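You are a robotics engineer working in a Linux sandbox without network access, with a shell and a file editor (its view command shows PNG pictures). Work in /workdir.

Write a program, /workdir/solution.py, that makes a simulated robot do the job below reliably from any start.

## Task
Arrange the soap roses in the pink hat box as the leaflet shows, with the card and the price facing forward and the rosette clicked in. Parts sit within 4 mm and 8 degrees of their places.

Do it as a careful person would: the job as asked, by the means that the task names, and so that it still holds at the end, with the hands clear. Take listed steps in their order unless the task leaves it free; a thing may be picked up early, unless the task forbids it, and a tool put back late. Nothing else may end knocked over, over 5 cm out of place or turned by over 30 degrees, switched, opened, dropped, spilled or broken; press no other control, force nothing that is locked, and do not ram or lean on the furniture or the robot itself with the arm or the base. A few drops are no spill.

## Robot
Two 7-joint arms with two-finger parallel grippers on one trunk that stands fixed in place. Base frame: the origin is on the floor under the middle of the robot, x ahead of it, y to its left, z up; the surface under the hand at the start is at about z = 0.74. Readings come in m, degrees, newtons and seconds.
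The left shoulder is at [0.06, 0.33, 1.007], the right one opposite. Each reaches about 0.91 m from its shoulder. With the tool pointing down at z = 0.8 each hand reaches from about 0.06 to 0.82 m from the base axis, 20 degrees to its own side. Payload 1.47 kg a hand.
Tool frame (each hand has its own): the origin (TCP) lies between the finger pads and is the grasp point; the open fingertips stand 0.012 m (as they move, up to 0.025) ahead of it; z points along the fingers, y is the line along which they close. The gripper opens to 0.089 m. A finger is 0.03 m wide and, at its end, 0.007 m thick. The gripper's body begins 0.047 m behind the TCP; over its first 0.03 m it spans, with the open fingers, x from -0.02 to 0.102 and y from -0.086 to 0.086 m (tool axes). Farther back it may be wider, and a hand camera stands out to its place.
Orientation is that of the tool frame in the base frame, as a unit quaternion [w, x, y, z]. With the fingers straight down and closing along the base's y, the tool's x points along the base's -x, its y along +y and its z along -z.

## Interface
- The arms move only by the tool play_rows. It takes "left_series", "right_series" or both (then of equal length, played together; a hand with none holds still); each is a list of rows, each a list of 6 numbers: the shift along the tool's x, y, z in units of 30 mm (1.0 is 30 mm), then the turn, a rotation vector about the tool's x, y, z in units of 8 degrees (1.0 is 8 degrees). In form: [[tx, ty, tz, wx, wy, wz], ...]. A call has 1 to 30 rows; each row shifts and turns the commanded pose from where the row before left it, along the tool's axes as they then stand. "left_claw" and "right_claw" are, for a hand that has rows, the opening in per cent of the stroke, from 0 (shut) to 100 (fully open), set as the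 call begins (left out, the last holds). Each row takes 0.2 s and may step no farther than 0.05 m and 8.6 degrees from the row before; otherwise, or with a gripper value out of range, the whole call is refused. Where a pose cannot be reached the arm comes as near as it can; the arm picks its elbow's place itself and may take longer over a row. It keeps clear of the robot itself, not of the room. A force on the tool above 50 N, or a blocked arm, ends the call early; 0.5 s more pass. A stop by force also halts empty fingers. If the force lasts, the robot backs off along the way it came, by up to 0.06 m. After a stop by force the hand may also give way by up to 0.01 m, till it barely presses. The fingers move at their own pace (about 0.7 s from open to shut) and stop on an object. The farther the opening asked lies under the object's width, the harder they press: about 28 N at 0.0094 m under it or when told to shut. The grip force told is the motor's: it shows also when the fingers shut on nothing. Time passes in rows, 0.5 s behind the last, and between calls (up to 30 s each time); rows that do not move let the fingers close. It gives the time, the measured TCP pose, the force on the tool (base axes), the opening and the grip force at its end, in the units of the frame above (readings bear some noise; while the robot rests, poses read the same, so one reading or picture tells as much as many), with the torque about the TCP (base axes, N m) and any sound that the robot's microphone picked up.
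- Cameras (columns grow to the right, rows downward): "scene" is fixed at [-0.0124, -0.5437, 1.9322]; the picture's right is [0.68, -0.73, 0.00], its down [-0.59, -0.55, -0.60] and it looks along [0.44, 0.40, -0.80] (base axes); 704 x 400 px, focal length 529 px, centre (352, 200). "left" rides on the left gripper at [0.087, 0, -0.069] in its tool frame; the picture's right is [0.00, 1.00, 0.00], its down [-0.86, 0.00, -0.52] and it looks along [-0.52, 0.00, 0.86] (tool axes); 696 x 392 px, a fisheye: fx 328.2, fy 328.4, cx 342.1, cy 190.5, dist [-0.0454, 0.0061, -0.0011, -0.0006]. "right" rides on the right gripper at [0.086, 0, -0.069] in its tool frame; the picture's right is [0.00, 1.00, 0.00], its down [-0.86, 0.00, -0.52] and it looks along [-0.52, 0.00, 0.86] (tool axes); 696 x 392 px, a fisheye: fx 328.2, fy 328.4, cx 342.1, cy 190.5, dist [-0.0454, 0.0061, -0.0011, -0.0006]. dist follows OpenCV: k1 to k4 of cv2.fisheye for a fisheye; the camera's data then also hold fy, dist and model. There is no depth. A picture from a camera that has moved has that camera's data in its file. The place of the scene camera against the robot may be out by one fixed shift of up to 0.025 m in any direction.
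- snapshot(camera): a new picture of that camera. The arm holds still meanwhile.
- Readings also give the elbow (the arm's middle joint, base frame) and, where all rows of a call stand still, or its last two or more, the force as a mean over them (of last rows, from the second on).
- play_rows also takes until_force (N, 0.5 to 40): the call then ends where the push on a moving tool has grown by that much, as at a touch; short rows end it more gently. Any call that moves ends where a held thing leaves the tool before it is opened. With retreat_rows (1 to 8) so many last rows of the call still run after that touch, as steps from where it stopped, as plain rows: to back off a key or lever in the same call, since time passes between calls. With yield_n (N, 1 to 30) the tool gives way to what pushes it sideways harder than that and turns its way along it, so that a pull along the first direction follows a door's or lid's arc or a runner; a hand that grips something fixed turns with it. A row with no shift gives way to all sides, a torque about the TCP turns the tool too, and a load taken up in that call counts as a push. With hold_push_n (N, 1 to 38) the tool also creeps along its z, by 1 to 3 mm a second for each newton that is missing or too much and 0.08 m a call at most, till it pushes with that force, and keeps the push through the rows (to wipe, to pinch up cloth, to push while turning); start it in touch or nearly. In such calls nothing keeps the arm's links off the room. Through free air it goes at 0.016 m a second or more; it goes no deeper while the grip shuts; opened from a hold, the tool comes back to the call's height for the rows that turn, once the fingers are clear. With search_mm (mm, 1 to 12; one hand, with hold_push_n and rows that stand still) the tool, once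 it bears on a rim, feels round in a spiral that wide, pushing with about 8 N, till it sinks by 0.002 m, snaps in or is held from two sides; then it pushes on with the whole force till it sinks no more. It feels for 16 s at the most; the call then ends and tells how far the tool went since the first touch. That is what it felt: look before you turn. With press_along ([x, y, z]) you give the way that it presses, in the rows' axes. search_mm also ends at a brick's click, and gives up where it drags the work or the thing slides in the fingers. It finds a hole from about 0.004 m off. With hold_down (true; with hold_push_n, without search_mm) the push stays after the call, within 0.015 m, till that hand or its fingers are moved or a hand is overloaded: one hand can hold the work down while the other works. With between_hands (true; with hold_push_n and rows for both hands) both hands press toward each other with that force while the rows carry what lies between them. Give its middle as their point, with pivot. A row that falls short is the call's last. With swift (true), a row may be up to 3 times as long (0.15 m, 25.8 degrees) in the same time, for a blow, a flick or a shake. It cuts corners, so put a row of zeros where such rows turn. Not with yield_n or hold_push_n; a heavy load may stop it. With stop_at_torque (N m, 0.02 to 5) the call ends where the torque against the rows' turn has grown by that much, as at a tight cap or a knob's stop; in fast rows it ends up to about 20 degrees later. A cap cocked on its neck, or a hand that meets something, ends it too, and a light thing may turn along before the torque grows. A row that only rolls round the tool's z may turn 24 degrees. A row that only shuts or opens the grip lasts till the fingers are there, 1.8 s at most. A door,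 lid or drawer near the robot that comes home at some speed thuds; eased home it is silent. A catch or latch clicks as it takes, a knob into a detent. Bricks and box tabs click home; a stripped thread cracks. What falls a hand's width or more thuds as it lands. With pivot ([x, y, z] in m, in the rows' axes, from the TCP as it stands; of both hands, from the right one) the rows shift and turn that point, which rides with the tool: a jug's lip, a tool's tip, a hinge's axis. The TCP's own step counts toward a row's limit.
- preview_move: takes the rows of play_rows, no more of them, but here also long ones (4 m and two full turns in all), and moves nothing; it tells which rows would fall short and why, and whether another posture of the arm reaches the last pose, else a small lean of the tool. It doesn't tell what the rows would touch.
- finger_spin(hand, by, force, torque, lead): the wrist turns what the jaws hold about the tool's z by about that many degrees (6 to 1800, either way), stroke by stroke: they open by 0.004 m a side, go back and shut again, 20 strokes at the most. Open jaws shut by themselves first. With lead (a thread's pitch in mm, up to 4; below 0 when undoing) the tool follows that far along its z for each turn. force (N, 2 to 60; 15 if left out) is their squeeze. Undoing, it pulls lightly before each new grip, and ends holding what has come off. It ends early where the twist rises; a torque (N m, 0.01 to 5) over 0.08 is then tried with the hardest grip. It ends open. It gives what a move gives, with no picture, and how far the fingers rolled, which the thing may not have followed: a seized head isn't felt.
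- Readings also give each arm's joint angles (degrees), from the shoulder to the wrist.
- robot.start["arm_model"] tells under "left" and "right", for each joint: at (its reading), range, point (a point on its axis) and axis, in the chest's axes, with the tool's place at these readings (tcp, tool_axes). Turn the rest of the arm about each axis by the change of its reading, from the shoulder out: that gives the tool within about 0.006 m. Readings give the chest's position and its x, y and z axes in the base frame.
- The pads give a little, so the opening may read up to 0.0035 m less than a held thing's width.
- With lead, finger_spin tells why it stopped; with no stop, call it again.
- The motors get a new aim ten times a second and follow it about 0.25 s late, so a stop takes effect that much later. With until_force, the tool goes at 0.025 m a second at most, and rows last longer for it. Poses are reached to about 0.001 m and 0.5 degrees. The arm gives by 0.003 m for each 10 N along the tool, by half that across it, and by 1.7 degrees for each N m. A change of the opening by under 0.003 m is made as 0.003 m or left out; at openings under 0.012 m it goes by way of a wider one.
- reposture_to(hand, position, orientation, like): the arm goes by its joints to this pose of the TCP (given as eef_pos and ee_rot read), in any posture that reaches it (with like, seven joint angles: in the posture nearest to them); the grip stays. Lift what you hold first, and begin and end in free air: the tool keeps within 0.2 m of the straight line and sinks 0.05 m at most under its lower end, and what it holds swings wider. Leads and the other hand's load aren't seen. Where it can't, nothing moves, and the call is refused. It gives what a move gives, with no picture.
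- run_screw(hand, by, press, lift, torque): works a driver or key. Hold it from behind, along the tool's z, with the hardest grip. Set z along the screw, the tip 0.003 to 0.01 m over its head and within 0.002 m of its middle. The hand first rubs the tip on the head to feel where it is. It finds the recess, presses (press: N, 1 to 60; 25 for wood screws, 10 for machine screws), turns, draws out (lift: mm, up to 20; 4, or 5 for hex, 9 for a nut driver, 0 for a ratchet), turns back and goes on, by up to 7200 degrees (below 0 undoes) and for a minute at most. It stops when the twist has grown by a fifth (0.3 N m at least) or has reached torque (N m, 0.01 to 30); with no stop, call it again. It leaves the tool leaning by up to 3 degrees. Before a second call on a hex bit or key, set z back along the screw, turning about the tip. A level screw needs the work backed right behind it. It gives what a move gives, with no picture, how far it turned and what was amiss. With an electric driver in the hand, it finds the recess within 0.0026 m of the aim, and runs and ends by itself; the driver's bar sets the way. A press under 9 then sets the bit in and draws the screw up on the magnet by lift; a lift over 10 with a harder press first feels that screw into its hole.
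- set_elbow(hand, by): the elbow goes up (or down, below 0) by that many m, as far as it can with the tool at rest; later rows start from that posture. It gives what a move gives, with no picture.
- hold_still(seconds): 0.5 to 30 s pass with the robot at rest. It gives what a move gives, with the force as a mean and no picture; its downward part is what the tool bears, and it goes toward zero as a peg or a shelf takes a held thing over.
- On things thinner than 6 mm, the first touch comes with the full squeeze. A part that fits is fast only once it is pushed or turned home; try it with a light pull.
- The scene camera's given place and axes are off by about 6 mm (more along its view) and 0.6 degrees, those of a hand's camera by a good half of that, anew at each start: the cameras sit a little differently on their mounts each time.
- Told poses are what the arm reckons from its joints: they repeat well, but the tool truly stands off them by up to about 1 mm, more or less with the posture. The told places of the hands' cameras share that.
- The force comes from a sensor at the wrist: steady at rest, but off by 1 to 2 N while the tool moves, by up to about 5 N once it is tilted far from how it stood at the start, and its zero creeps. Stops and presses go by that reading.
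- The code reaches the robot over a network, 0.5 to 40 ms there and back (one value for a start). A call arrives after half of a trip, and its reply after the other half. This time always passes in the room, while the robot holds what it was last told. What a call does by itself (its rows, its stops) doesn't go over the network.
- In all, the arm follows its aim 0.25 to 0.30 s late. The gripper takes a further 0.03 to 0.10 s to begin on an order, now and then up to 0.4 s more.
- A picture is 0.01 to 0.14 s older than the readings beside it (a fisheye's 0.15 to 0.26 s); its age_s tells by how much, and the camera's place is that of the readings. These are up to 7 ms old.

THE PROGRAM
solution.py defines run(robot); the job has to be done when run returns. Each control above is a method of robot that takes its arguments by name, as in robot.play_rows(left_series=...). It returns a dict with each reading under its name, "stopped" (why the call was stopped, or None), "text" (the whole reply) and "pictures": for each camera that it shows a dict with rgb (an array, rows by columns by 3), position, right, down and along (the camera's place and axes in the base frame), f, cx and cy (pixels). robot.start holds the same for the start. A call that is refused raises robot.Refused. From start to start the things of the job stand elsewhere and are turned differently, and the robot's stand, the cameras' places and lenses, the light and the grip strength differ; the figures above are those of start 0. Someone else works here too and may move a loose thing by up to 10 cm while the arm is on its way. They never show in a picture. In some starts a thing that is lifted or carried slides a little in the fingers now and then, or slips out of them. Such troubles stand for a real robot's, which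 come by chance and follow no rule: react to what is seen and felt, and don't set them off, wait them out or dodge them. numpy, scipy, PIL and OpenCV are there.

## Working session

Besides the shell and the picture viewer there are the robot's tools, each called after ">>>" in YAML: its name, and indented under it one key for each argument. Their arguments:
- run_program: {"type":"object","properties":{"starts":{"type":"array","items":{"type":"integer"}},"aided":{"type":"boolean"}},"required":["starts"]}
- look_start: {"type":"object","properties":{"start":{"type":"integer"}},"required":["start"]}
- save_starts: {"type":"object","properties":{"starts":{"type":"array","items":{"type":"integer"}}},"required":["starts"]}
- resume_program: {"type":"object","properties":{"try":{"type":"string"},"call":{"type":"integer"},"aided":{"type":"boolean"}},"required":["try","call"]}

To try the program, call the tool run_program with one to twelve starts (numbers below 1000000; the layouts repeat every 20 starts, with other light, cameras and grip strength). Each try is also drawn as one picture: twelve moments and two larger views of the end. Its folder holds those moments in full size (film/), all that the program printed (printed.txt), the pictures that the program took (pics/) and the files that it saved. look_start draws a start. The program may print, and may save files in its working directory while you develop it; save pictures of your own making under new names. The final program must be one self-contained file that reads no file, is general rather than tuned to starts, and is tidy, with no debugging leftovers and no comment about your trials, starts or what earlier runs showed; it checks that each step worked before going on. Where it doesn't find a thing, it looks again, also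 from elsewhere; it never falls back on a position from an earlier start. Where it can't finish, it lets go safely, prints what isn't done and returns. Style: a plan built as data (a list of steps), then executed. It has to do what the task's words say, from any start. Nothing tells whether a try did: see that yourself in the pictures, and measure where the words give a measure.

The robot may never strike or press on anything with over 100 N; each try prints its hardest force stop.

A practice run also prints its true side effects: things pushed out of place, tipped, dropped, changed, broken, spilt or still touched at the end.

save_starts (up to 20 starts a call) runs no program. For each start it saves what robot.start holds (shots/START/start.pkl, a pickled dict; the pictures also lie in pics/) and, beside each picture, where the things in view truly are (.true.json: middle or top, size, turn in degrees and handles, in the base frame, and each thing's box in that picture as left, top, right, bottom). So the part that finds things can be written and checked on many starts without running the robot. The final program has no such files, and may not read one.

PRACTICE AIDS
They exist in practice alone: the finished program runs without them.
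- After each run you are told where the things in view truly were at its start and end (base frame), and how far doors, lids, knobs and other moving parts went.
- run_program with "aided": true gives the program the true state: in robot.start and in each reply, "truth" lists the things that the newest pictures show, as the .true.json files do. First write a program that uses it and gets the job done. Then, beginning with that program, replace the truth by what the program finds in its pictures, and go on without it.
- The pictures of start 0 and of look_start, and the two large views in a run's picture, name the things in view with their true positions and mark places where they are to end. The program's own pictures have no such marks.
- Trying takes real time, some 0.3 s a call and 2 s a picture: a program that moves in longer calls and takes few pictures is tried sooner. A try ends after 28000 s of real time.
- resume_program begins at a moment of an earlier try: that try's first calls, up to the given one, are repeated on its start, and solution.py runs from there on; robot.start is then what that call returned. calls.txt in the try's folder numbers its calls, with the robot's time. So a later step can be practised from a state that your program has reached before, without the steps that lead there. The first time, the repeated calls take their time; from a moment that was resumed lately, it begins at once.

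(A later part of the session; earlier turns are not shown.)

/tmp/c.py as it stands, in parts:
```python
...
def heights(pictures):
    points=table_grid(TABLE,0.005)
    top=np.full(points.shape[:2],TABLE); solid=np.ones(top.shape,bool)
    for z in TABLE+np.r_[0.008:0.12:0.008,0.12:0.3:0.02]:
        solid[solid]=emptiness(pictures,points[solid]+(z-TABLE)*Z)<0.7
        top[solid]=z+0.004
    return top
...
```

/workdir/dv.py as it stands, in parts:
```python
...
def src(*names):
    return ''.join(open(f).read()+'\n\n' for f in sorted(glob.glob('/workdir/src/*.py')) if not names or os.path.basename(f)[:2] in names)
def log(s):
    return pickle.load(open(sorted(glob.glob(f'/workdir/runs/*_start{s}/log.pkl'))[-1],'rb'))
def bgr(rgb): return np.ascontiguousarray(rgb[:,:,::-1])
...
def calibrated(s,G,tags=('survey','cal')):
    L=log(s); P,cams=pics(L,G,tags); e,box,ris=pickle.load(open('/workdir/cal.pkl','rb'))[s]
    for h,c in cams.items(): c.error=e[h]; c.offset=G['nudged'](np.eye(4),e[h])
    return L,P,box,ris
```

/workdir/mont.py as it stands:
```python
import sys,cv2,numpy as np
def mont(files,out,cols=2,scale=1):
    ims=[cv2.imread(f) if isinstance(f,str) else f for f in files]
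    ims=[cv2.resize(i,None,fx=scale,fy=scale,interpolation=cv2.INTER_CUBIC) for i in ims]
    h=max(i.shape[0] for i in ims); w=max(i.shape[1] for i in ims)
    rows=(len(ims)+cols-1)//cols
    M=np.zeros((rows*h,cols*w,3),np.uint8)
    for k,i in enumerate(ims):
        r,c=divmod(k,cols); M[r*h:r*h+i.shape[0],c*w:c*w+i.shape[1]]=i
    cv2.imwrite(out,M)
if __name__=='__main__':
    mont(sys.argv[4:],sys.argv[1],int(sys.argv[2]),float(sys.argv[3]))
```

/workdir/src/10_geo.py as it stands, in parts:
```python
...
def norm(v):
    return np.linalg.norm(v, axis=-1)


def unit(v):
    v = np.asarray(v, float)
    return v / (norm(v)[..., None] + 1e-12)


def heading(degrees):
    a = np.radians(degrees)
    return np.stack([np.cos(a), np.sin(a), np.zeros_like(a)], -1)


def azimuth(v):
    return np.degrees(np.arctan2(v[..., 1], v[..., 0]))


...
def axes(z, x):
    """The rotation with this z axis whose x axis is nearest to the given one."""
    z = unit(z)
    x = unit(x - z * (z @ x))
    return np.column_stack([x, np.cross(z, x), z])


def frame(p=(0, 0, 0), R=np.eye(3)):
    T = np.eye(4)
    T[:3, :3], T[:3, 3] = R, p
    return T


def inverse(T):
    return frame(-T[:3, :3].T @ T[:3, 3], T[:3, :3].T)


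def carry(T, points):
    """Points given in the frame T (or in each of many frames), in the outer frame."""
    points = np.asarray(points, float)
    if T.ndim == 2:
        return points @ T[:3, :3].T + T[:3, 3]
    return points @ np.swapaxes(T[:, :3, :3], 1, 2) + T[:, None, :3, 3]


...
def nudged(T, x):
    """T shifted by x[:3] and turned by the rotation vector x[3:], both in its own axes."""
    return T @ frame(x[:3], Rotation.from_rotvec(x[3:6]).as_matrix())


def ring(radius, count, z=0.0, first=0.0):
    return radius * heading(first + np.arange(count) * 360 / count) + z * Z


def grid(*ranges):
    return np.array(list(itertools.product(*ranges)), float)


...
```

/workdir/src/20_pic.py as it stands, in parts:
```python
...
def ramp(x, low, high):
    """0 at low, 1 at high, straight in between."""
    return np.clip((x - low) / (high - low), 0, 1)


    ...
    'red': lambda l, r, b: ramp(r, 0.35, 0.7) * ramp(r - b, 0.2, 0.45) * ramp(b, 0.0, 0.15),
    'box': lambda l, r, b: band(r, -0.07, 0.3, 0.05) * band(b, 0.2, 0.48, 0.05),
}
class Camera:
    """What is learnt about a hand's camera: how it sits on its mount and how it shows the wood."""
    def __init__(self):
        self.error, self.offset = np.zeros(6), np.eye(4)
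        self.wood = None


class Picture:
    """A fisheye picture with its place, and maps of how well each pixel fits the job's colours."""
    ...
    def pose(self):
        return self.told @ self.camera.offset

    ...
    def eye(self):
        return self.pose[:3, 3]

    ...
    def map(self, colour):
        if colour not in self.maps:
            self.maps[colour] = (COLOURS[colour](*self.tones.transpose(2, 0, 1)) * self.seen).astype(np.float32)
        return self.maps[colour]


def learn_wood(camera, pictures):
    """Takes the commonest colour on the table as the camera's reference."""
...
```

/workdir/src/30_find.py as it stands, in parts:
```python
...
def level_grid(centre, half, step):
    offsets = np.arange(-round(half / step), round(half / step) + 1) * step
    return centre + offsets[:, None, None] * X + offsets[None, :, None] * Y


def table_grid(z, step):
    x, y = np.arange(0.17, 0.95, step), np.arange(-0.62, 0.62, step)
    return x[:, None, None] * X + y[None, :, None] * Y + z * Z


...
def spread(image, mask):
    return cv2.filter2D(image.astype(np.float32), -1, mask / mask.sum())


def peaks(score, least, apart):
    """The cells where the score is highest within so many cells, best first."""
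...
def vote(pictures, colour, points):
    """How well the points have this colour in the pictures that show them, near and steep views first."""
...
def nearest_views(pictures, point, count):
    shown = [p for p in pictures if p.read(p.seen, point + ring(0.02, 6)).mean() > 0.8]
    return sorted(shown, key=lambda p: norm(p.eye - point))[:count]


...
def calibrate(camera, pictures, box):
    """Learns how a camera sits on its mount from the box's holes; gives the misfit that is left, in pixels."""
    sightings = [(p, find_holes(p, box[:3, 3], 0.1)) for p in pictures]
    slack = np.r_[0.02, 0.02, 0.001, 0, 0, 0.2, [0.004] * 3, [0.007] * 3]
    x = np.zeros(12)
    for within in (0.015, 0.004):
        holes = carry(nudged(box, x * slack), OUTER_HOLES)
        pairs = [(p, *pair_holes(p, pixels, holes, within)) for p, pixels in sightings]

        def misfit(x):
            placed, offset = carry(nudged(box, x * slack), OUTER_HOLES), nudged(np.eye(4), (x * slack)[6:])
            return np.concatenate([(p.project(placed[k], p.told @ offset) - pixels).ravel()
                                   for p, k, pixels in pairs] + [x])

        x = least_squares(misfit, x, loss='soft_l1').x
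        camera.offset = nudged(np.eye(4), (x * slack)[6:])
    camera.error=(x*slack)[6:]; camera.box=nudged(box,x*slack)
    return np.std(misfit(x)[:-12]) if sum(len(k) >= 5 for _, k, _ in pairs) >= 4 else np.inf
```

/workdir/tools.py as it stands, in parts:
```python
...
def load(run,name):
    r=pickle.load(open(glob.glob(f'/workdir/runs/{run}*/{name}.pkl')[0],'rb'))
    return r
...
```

View /workdir/v/a.png

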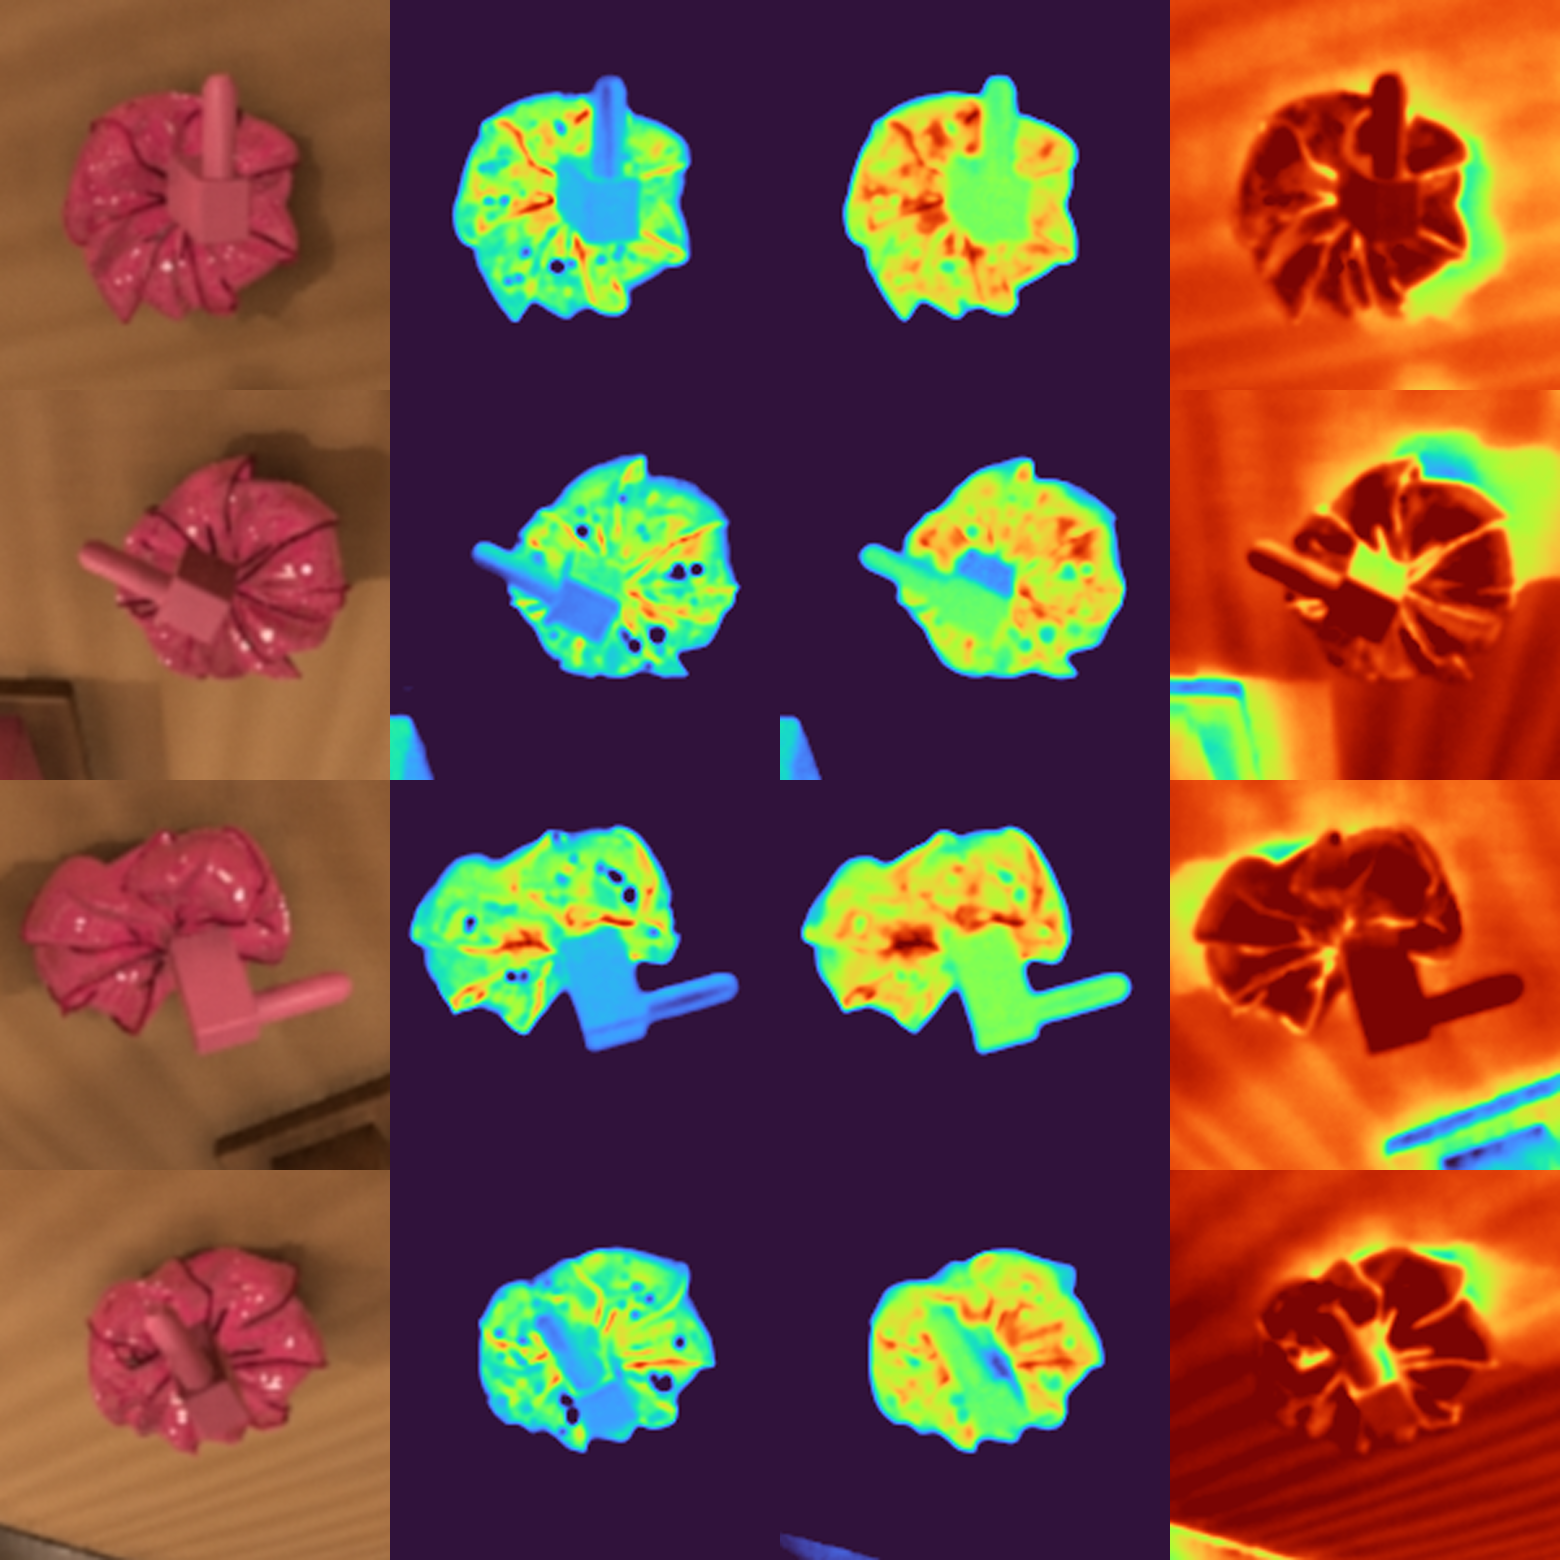

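```bash
cd /workdir && python - <<'E'
import re
s=open('src/20_pic.py').read()
s=s.replace("""    'box': lambda""","""    'satin': lambda l, r, b: ramp(b, 0.15, 0.4) * ramp(r + b, 0.35, 0.75),
    'paper': lambda l, r, b: ramp(b, 0.08, 0.2) * ramp(r - b, 0.5, 0.3) * ramp(l, -1.3, -1.0),
    'dark': lambda l, r, b: ramp(l, -1.0, -1.4) * ramp(b, 0.0, 0.12),
    'box': lambda""")
s=s.replace("self.error, self.offset = np.zeros(6), np.eye(4)","self.offset = np.eye(4)")
open('src/20_pic.py','w').write(s)
s=open('src/30_find.py').read()
s=s.replace("    camera.error=(x*slack)[6:]; camera.box=nudged(box,x*slack)\n","")
open('src/30_find.py','w').write(s)
E
cat > src/25_fit.py <<'E'
# ---------------------------------------------------------------- fitting shapes to pictures

def lathe(*profile):
    """The corners of a convex body round the z axis, from its radii and their heights."""
    return np.concatenate([ring(radius, 12, z) for radius, z in profile])


@dataclass
class Coat:
    """Convex bodies of one colour. Pixels of the hiding colours tell nothing about them."""
    colour: str
    bodies: list
    weight: float = 1.0
    hiding: tuple = ()


def rose_coats(colour):
    stem = lathe((0.0026, 0.0), (0.0026, 0.0395), (0.0012, 0.041))
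    calyx = lathe((0.0026, 0.002), (0.0075, -0.008))
    head = lathe((0.008, -0.008), (0.0165, -0.014), (0.0195, -0.023), (0.0185, -0.034), (0.013, -0.040))
    return [Coat('stem', [stem, calyx], 1.0, (colour,)), Coat(colour, [head], 0.25, ('stem',))]


def rosette_coats():
    post = grid([-0.003, 0.015], [-0.005, 0.005], [-0.006, 0.006])
    pin = lathe((0.003, 0.006), (0.003, 0.023), (0.0014, 0.025))
    satin = lathe((0.015, 0.015), (0.023, 0.021), (0.023, 0.027), (0.013, 0.033))[:, ::-1]
    return [Coat('post', [post, pin]), Coat('satin', [satin, post, pin], 0.3)]


class Patch:
    """The part of a picture around a point, as a pinhole camera aimed at that point would show it."""

    def __init__(self, picture, centre, half, coats, step):
        self.picture, self.step, self.middle = picture, step, round(half / step)
        self.depth = norm(centre - picture.eye)
        view = frame(picture.eye, axes(centre - picture.eye, picture.pose[:3, 0]))
        self.view = inverse(view)
        self.points = carry(view, level_grid(self.depth * Z, half, step).swapaxes(0, 1))
        self.shown = [self.shade(coat.colour) for coat in coats]
        self.other = [(1 - shown) * (1 - np.max([self.shade(c) for c in ('dark', *coat.hiding)], 0)) * self.read(picture.seen)
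                      for coat, shown in zip(coats, self.shown)]
        self.gain = [shown - other for shown, other in zip(self.shown, self.other)]

    def read(self, image):
        return self.picture.read(image, self.points)

    def shade(self, colour):
        if colour != 'post':
            return self.read(self.picture.map(colour))
        satin, depth = self.shade('satin'), self.read(self.picture.tones)[..., 1:].sum(-1)
        usual = np.percentile(depth[satin > 0.9], 60) if (satin > 0.9).any() else 0
        return satin * ramp(depth, 0.93 * usual, 0.8 * usual).astype(np.float32)

    def project(self, poses, points):
        v = carry(self.view @ poses, points)
        return v[..., :2] / np.maximum(v[..., 2:], 0.01) * self.depth / self.step + self.middle

    def cover(self, image, poses, bodies):
        """For each pose the image's sum (mm^2) over what the bodies cover."""
        corners = [self.project(poses, body) for body in bodies]
        every = np.concatenate(corners, 1)
        low = np.clip(every.min(1) - 1, 0, len(image) - 1).astype(int)
        high = np.clip(every.max(1) + 2, low + 1, len(image)).astype(int)
        corners = [np.round((c - low[:, None]) * 16).astype(np.int32) for c in corners]
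        sums = np.zeros(len(poses))
        for k, ((left, top), (right, bottom)) in enumerate(zip(low, high)):
            mask = np.zeros((bottom - top, right - left), np.uint8)
            for c in corners:
                cv2.fillConvexPoly(mask, cv2.convexHull(c[k]), 1, shift=4)
            sums[k] = cv2.mean(image[top:bottom, left:right], mask)[0] * cv2.countNonZero(mask)
        return sums * (1000 * self.step) ** 2


def search(score, count, rounds, size=40):
    """The point near the origin with the highest score, by random trials that narrow down."""
    random = np.random.default_rng(0)
    weights = np.log(size // 4 + 0.5) - np.log(np.arange(1, size // 4 + 1))
    weights /= weights.sum()
    mean, covariance = np.zeros(count), np.eye(count)
    for _ in range(rounds):
        steps = random.standard_normal((size // 2, count)) @ np.linalg.cholesky(covariance).T
        steps = np.r_[steps, -steps]
        best = steps[np.argsort(-score(mean + steps))[:len(weights)]]
        mean = mean + weights @ best
        covariance = 0.5 * covariance + 0.5 * (best.T * weights) @ best + 1e-8 * np.eye(count)
    return mean


def nudges(x):
    T = np.tile(np.eye(4), (len(x), 1, 1))
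    T[:, :3, :3], T[:, :3, 3] = Rotation.from_rotvec(x[:, 3:]).as_matrix(), x[:, :3]
    return T


class Sight:
    """A thing's shape and some pictures of it. Each carrier is the frame that the thing's pose is given in."""

    def __init__(self, coats, pictures, pose, carriers=None, margin=0.02, step=0.0005):
        self.coats = coats
        self.carriers = carriers or [np.eye(4)] * len(pictures)
        corners = np.concatenate([body for coat in coats for body in coat.bodies])
        middle = (corners.min(0) + corners.max(0)) / 2
        half = norm(corners - middle).max() + margin
        self.patches = [Patch(picture, carry(carrier @ pose, middle), half, coats, step)
                        for picture, carrier in zip(pictures, self.carriers)]

    def sums(self, layer, poses):
        return np.array([[patch.cover(image, carrier @ poses, coat.bodies)
                          for coat, image in zip(self.coats, getattr(patch, layer))]
                         for patch, carrier in zip(self.patches, self.carriers)])

    def score(self, poses):
        return np.array([coat.weight for coat in self.coats]) @ self.sums('gain', poses).sum(0)

    def fit(self, pose, slack, rounds=22):
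        """The best pose near the given one; slack tells how far it may be off in each of the six ways."""
        free = np.diag(slack)[np.flatnonzero(slack)]
        x = search(lambda x: self.score(pose @ nudges(x @ free)) - 2 * (x ** 2).sum(1), len(free), rounds)
        return nudged(pose, x @ free)

    def match(self, pose):
        """For each picture and coat, the share of its area in sight that has the right colour."""
        shown, other = self.sums('shown', pose[None])[..., 0], self.sums('other', pose[None])[..., 0]
        return (shown + 2) / (shown + other + 4)
E
cat >> dv.py <<'E'
def overlay(S,pose,scale=1):
    out=[]
    for p,c in zip(S.patches,S.carriers):
        im=bgr(p.picture.read(p.picture.rgb,p.points)); g=np.clip(p.gain[0]*127+128,0,255).astype(np.uint8)
        for im in (np.clip(im*1.3,0,255).astype(np.uint8),cv2.cvtColor(g,cv2.COLOR_GRAY2BGR)):
            im=cv2.resize(im,None,fx=scale,fy=scale,interpolation=cv2.INTER_CUBIC)
            for coat,col in list(zip(S.coats,((255,255,0),(0,255,255),(255,0,0))))[::-1]:
                for b in coat.bodies:
                    cv2.polylines(im,[cv2.convexHull(np.round(((p.project((c@pose)[None],b)[0]+.5)*scale-.5)*16).astype(np.int32))],True,col,1,cv2.LINE_AA,4)
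            out.append(im)
    return out
E
cat > /tmp/a.py <<'E'
from dv import *
import time
exec(src())
cam=Camera()
P=[Picture(pickle.load(open(f'runs/009_start6/ros{i}.pkl','rb'))['pictures']['right'],cam,0.089) for i in range(4)]
learn_wood(cam,P)
O=np.array([0.6983,-0.41,0.7774]); d=unit([-0.893,0.36,-0.265]); n=np.array([0.095,-0.393,-0.912])
T=frame(O+.003*n,axes(d,n))
t0=time.time(); S=Sight(rosette_coats(),P,T,margin=0.012); print(time.time()-t0)
for k in range(4):
    T0=nudged(T,np.random.randn(6)*[.003,.003,.003,.2,.2,.2])
    t0=time.time(); F=S.fit(T0,[.004]*3+[.2]*3); print(time.time()-t0,F[:3,3],F[:3,2],F[:3,0],S.score(F[None]))
print(S.match(F))
mont(overlay(S,F,2.5),'v/a.png',4)
E
python /tmp/a.py
```

```text
0.056584835052490234
0.19965243339538574 [ 0.6987 -0.4101  0.7751] [-0.8439  0.3197 -0.4307] [ 0.2644 -0.4507 -0.8526] [2320.3656]
0.20133066177368164 [ 0.6987 -0.4102  0.7752] [-0.8402  0.3253 -0.4339] [ 0.2653 -0.4512 -0.8521] [2318.8365]
0.194871187210083 [ 0.6986 -0.4103  0.7752] [-0.8363  0.3329 -0.4357] [ 0.2637 -0.4525 -0.8519] [2317.6069]
0.18904900550842285 [ 0.6987 -0.4102  0.7752] [-0.841   0.3243 -0.433 ] [ 0.2617 -0.4566 -0.8503] [2318.2655]
[[0.8218 0.9694]
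 [0.7602 0.9163]
 [0.7261 0.9148]
 [0.7688 0.8926]]
```

View /workdir/v/a.png

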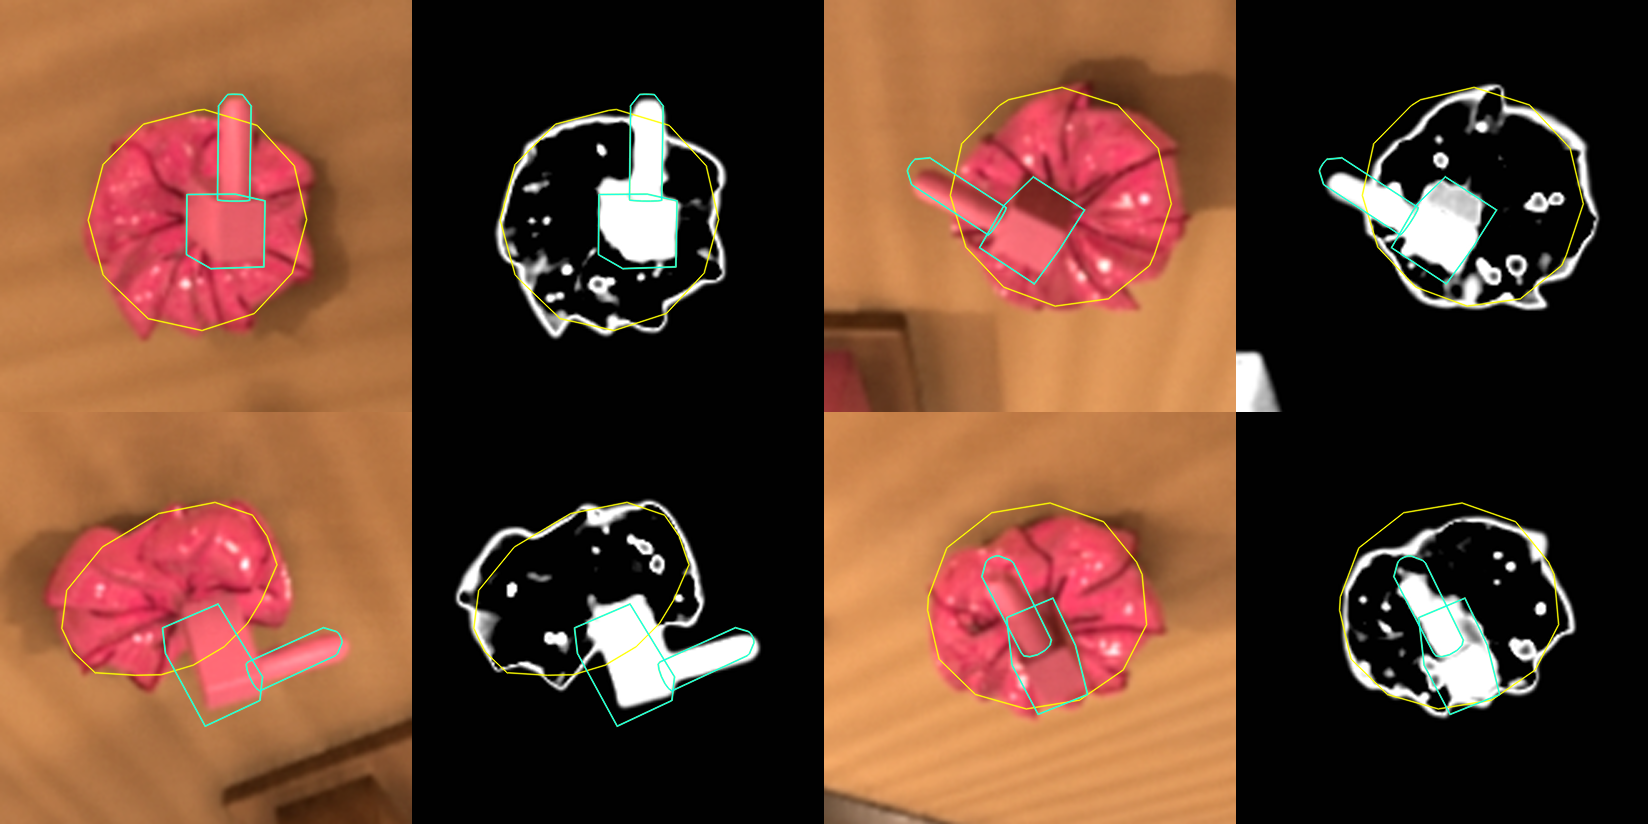

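```bash
cd /workdir && cat > /tmp/a.py <<'E'
from dv import *
import time
exec(src())
ims=[]
for s in range(20,40):
    L,P,box,ris=calibrated(s,globals(),('survey',))
    x,y=np.arange(0.3,0.8,0.002),np.arange(-0.5,-0.1,0.002)
    g=x[:,None,None]*X+y[None,:,None]*Y
    a=vote(P,'paper',g+0.845*Z); b=vote(P,'paper',g+0.805*Z); c=vote(P,'satin',g+0.762*Z)
    ims.append((np.dstack([a,b,c])*255).astype(np.uint8)[::-1,::-1])
mont(ims,'v/a.png',7,1.3)
E
python /tmp/a.py
```

```text
(no output)
```

View /workdir/v/a.png

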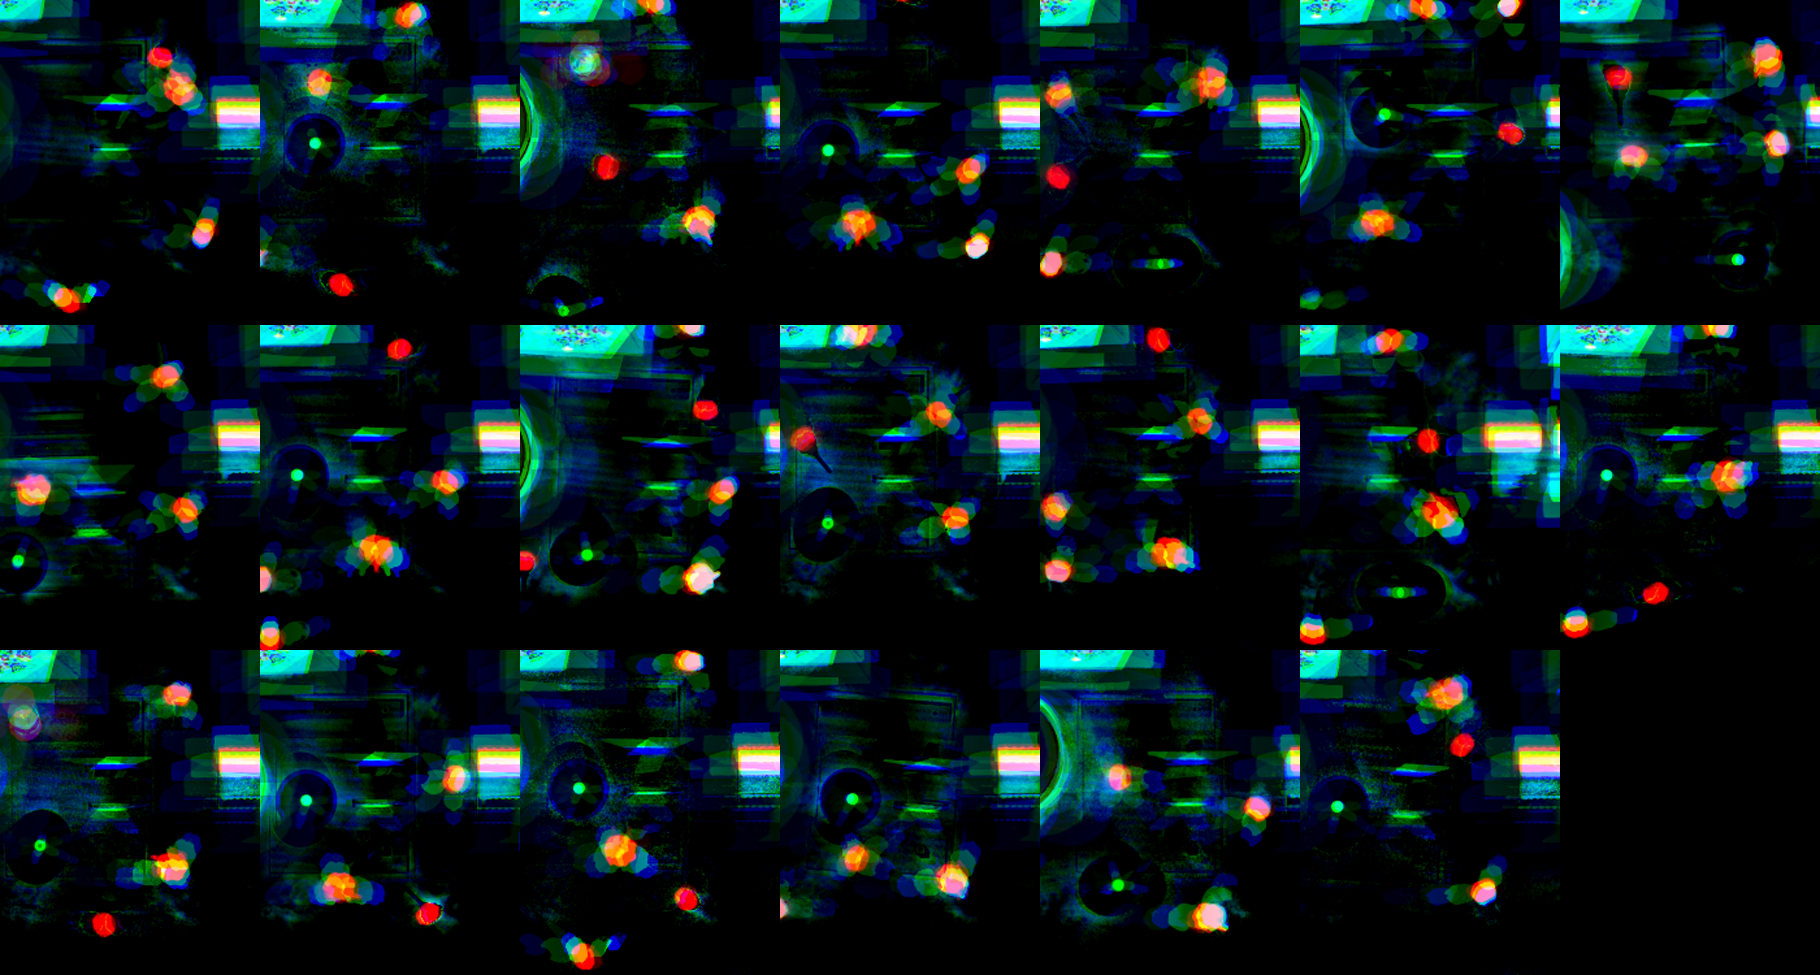

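```bash
cd /workdir && cat > /tmp/b.py <<'E'
from dv import *
import time
exec(src())
def sheets(pictures, points, step, width):
    shade = vote(pictures, 'paper', points)
    n = round(width / step)
    cells = np.moveaxis(np.mgrid[-n:n + 1, -n:n + 1], 0, -1) * step
    scores = []
    turns=np.arange(90, 270, 10.0)
    for front in heading(turns):
        ahead, aside = np.abs(cells @ front[:2]), np.abs(cells @ [-front[1], front[0]])
        on = spread(shade, (ahead < 0.002) & (aside < 0.45 * width))
        scores.append(on - spread(shade, (np.abs(ahead - 0.01) < 0.003) & (aside < 0.45 * width))
                      - 0.5 * spread(shade, (ahead < 0.002) & (np.abs(aside - 0.72 * width) < 0.15 * width)))
    best = np.max(scores, 0)
    return [(frame(points[c], axes(-Z, heading(turns[np.argmax(scores, 0)[c]]))),best[c]) for c in peaks(best, 0.2, 0.02 / step)[:4]]
ims=[]
for s in range(20,40):
    L,P,box,ris=calibrated(s,globals(),('survey',)); t0=time.time()
    out=[]
    for z,w in ((.845,.056),(.805,.0425)):
        C=sheets(P,table_grid(z,0.0025),0.0025,w); out.append([(T[:2,3].round(3).tolist(),round(azimuth(T[:3,0])),round(float(sc),2)) for T,sc in C[:3]])
        T=C[0][0]
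        if s<26:
          coats=[Coat('paper',[grid([0],[-w/2,w/2],[-.019,.019] if z>.82 else [-.014,.014])])]
          V=nearest_views(P,T[:3,3],5); S=Sight(coats,V,T,step=.001); T=S.fit(T,[.004,.004,.004,.05,.05,.1]); print('   ',T[:3,3],T[:3,0],S.match(T).ravel())
          V=sorted(V,key=lambda p:unit(p.eye-T[:3,3])@T[:3,0])
          for p in (V[0],V[-1]):
            g=carry(T,grid([0],np.arange(-.04,.04,.0004),np.arange(-.03,.07,.0004)).reshape(200,-1,3).swapaxes(0,1))
            ims.append(bgr(p.read(p.rgb,g)))
    print(s,out,round(time.time()-t0,1))
mont(ims,'v/a.png',8,1.1)
E
python /tmp/b.py
```

```text
    [ 0.6346 -0.2799  0.8454] [-0.9993  0.0083  0.0358] [0.9538 0.9197]
    [0.9037 0.595  0.8196] [-0.9229 -0.3802  0.0612] [0.7292]
20 [[([0.635, -0.278], 180, 0.87), ([0.223, 0.127], 150, 0.61), ([0.918, 0.575], 180, 0.58)], [([0.915, 0.57], 180, 0.69), ([0.94, 0.59], 170, 0.64), ([0.853, 0.582], 180, 0.61)]] 1.3
    [ 0.6372 -0.2969  0.8439] [-0.9994 -0.0085  0.0337] [0.9377 0.9127]
    [0.9362 0.5925 0.8075] [-0.9706 -0.0496 -0.2355] [0.8854]
21 [[([0.638, -0.298], 180, 0.75), ([0.228, 0.055], 180, 0.7), ([0.225, -0.228], 180, 0.66)], [([0.938, 0.585], 170, 0.7), ([0.913, 0.565], 170, 0.69), ([0.85, 0.577], 180, 0.64)]] 1.2
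    [ 0.6253 -0.3341  0.8435] [-0.9996  0.0019  0.0273] [0.8836 0.9431]
    [0.916  0.5252 0.8021] [-0.9717 -0.0797 -0.2223] [0.5275 0.9385]
22 [[([0.625, -0.335], 180, 0.73), ([0.915, 0.522], 180, 0.67), ([0.918, 0.377], 180, 0.63)], [([0.915, 0.52], 180, 0.73), ([0.2, -0.298], 180, 0.7), ([0.853, 0.532], 180, 0.66)]] 1.2
    [ 0.6251 -0.286   0.8448] [-0.9996 -0.0015  0.0296] [0.9596 0.9416]
    [0.9054 0.5927 0.8211] [-0.8862 -0.4402  0.1442] [0.8113]
23 [[([0.625, -0.288], 180, 0.94), ([0.918, 0.427], 180, 0.6), ([0.925, -0.498], -170, 0.59)], [([0.918, 0.57], 180, 0.68), ([0.56, -0.283], 180, 0.63), ([0.853, 0.58], 180, 0.61)]] 1.2
    [ 0.6248 -0.2843  0.8454] [-0.9992  0.0179  0.0371] [0.9509 0.8851]
    [0.9057 0.5954 0.8186] [-0.9445 -0.3184  0.0803] [0.7402]
24 [[([0.625, -0.283], 180, 0.88), ([0.915, 0.43], 180, 0.65), ([0.928, -0.495], -170, 0.61)], [([0.915, 0.572], 180, 0.7), ([0.94, 0.587], 170, 0.68), ([0.85, 0.582], 180, 0.64)]] 1.2
    [ 0.6255 -0.3336  0.8449] [-0.9996  0.0069  0.026 ] [0.9486 0.9318]
    [0.9155 0.5226 0.8016] [-0.9849 -0.0194 -0.1723] [0.6165 0.9625]
25 [[([0.625, -0.335], 180, 0.81), ([0.918, 0.525], 180, 0.63), ([0.918, 0.38], 180, 0.6)], [([0.915, 0.52], 180, 0.71), ([0.56, -0.33], 180, 0.67), ([0.853, 0.532], 180, 0.64)]] 1.2
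26 [[([0.323, 0.047], 150, 0.81), ([0.915, 0.525], 180, 0.66), ([0.225, 0.115], 150, 0.63)], [([0.915, 0.522], 180, 0.75), ([0.3, -0.01], 180, 0.74), ([0.853, 0.535], 180, 0.72)]] 1.1
27 [[([0.223, 0.11], 150, 0.63), ([0.918, 0.575], 180, 0.55), ([0.918, 0.43], 180, 0.55)], [([0.915, 0.57], 170, 0.71), ([0.853, 0.585], 180, 0.66), ([0.478, -0.243], 180, 0.63)]] 1.1
28 [[([0.625, -0.27], 180, 0.97), ([0.225, -0.16], 150, 0.59), ([0.225, 0.12], 150, 0.58)], [([0.918, 0.57], 180, 0.74), ([0.855, 0.582], 180, 0.65), ([0.198, 0.082], 140, 0.59)]] 1.1
29 [[([0.615, -0.328], 180, 0.91), ([0.228, 0.105], 180, 0.73), ([0.228, -0.178], 180, 0.73)], [([0.915, 0.522], 180, 0.74), ([0.2, 0.07], 180, 0.74), ([0.2, -0.215], 180, 0.73)]] 1.1
30 [[([0.625, -0.283], 180, 0.81), ([0.915, 0.427], 180, 0.62), ([0.925, -0.515], 180, 0.6)], [([0.913, 0.567], 170, 0.72), ([0.938, 0.59], -170, 0.72), ([0.948, -0.62], 170, 0.63)]] 1.1
31 [[([0.628, -0.283], 180, 0.75), ([0.918, 0.43], 180, 0.69), ([0.223, -0.105], -150, 0.61)], [([0.918, 0.572], 180, 0.67), ([0.563, -0.28], 180, 0.65), ([0.855, 0.585], 180, 0.58)]] 1.1
32 [[([0.91, 0.617], 180, 0.79), ([0.625, -0.235], 180, 0.79), ([0.225, 0.112], 180, 0.73)], [([0.91, 0.617], 180, 0.96), ([0.2, 0.08], 180, 0.72), ([0.198, -0.23], -170, 0.6)]] 1.1
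33 [[([0.625, -0.283], 180, 0.91), ([0.915, 0.427], 180, 0.73), ([0.225, 0.095], 170, 0.68)], [([0.913, 0.567], 180, 0.7), ([0.94, 0.587], 170, 0.7), ([0.195, 0.057], 160, 0.66)]] 1.1
34 [[([0.62, -0.275], 180, 0.95), ([0.223, 0.102], 150, 0.63), ([0.223, -0.178], 150, 0.62)], [([0.915, 0.567], 180, 0.69), ([0.853, 0.58], 180, 0.66), ([0.628, -0.27], -170, 0.58)]] 1.1
35 [[([0.625, -0.283], 180, 0.96), ([0.218, -0.175], 150, 0.59), ([0.218, 0.105], 150, 0.59)], [([0.948, -0.385], 170, 0.73), ([0.94, 0.59], 170, 0.69), ([0.913, 0.567], 180, 0.68)]] 1.1
36 [[([0.645, -0.303], 180, 0.73), ([0.92, 0.43], 180, 0.69), ([0.223, 0.107], 140, 0.56)], [([0.918, 0.57], 170, 0.75), ([0.855, 0.582], 180, 0.67), ([0.58, -0.303], 180, 0.6)]] 1.1
37 [[([0.62, -0.323], 180, 0.78), ([0.92, 0.43], 180, 0.69), ([0.92, 0.505], 180, 0.59)], [([0.918, 0.57], 180, 0.69), ([0.855, 0.582], 180, 0.65), ([0.553, -0.32], 180, 0.58)]] 1.1
38 [[([0.628, -0.333], 180, 0.74), ([0.92, 0.525], 180, 0.68), ([0.225, 0.122], 150, 0.61)], [([0.918, 0.522], 180, 0.74), ([0.855, 0.532], 180, 0.72), ([0.198, 0.09], 150, 0.61)]] 1.1
39 [[([0.61, -0.27], 180, 0.87), ([0.225, -0.073], 180, 0.87), ([0.925, -0.528], 180, 0.63)], [([0.2, -0.048], 180, 0.73), ([0.915, 0.567], 180, 0.68), ([0.94, 0.585], 170, 0.67)]] 1.1
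```

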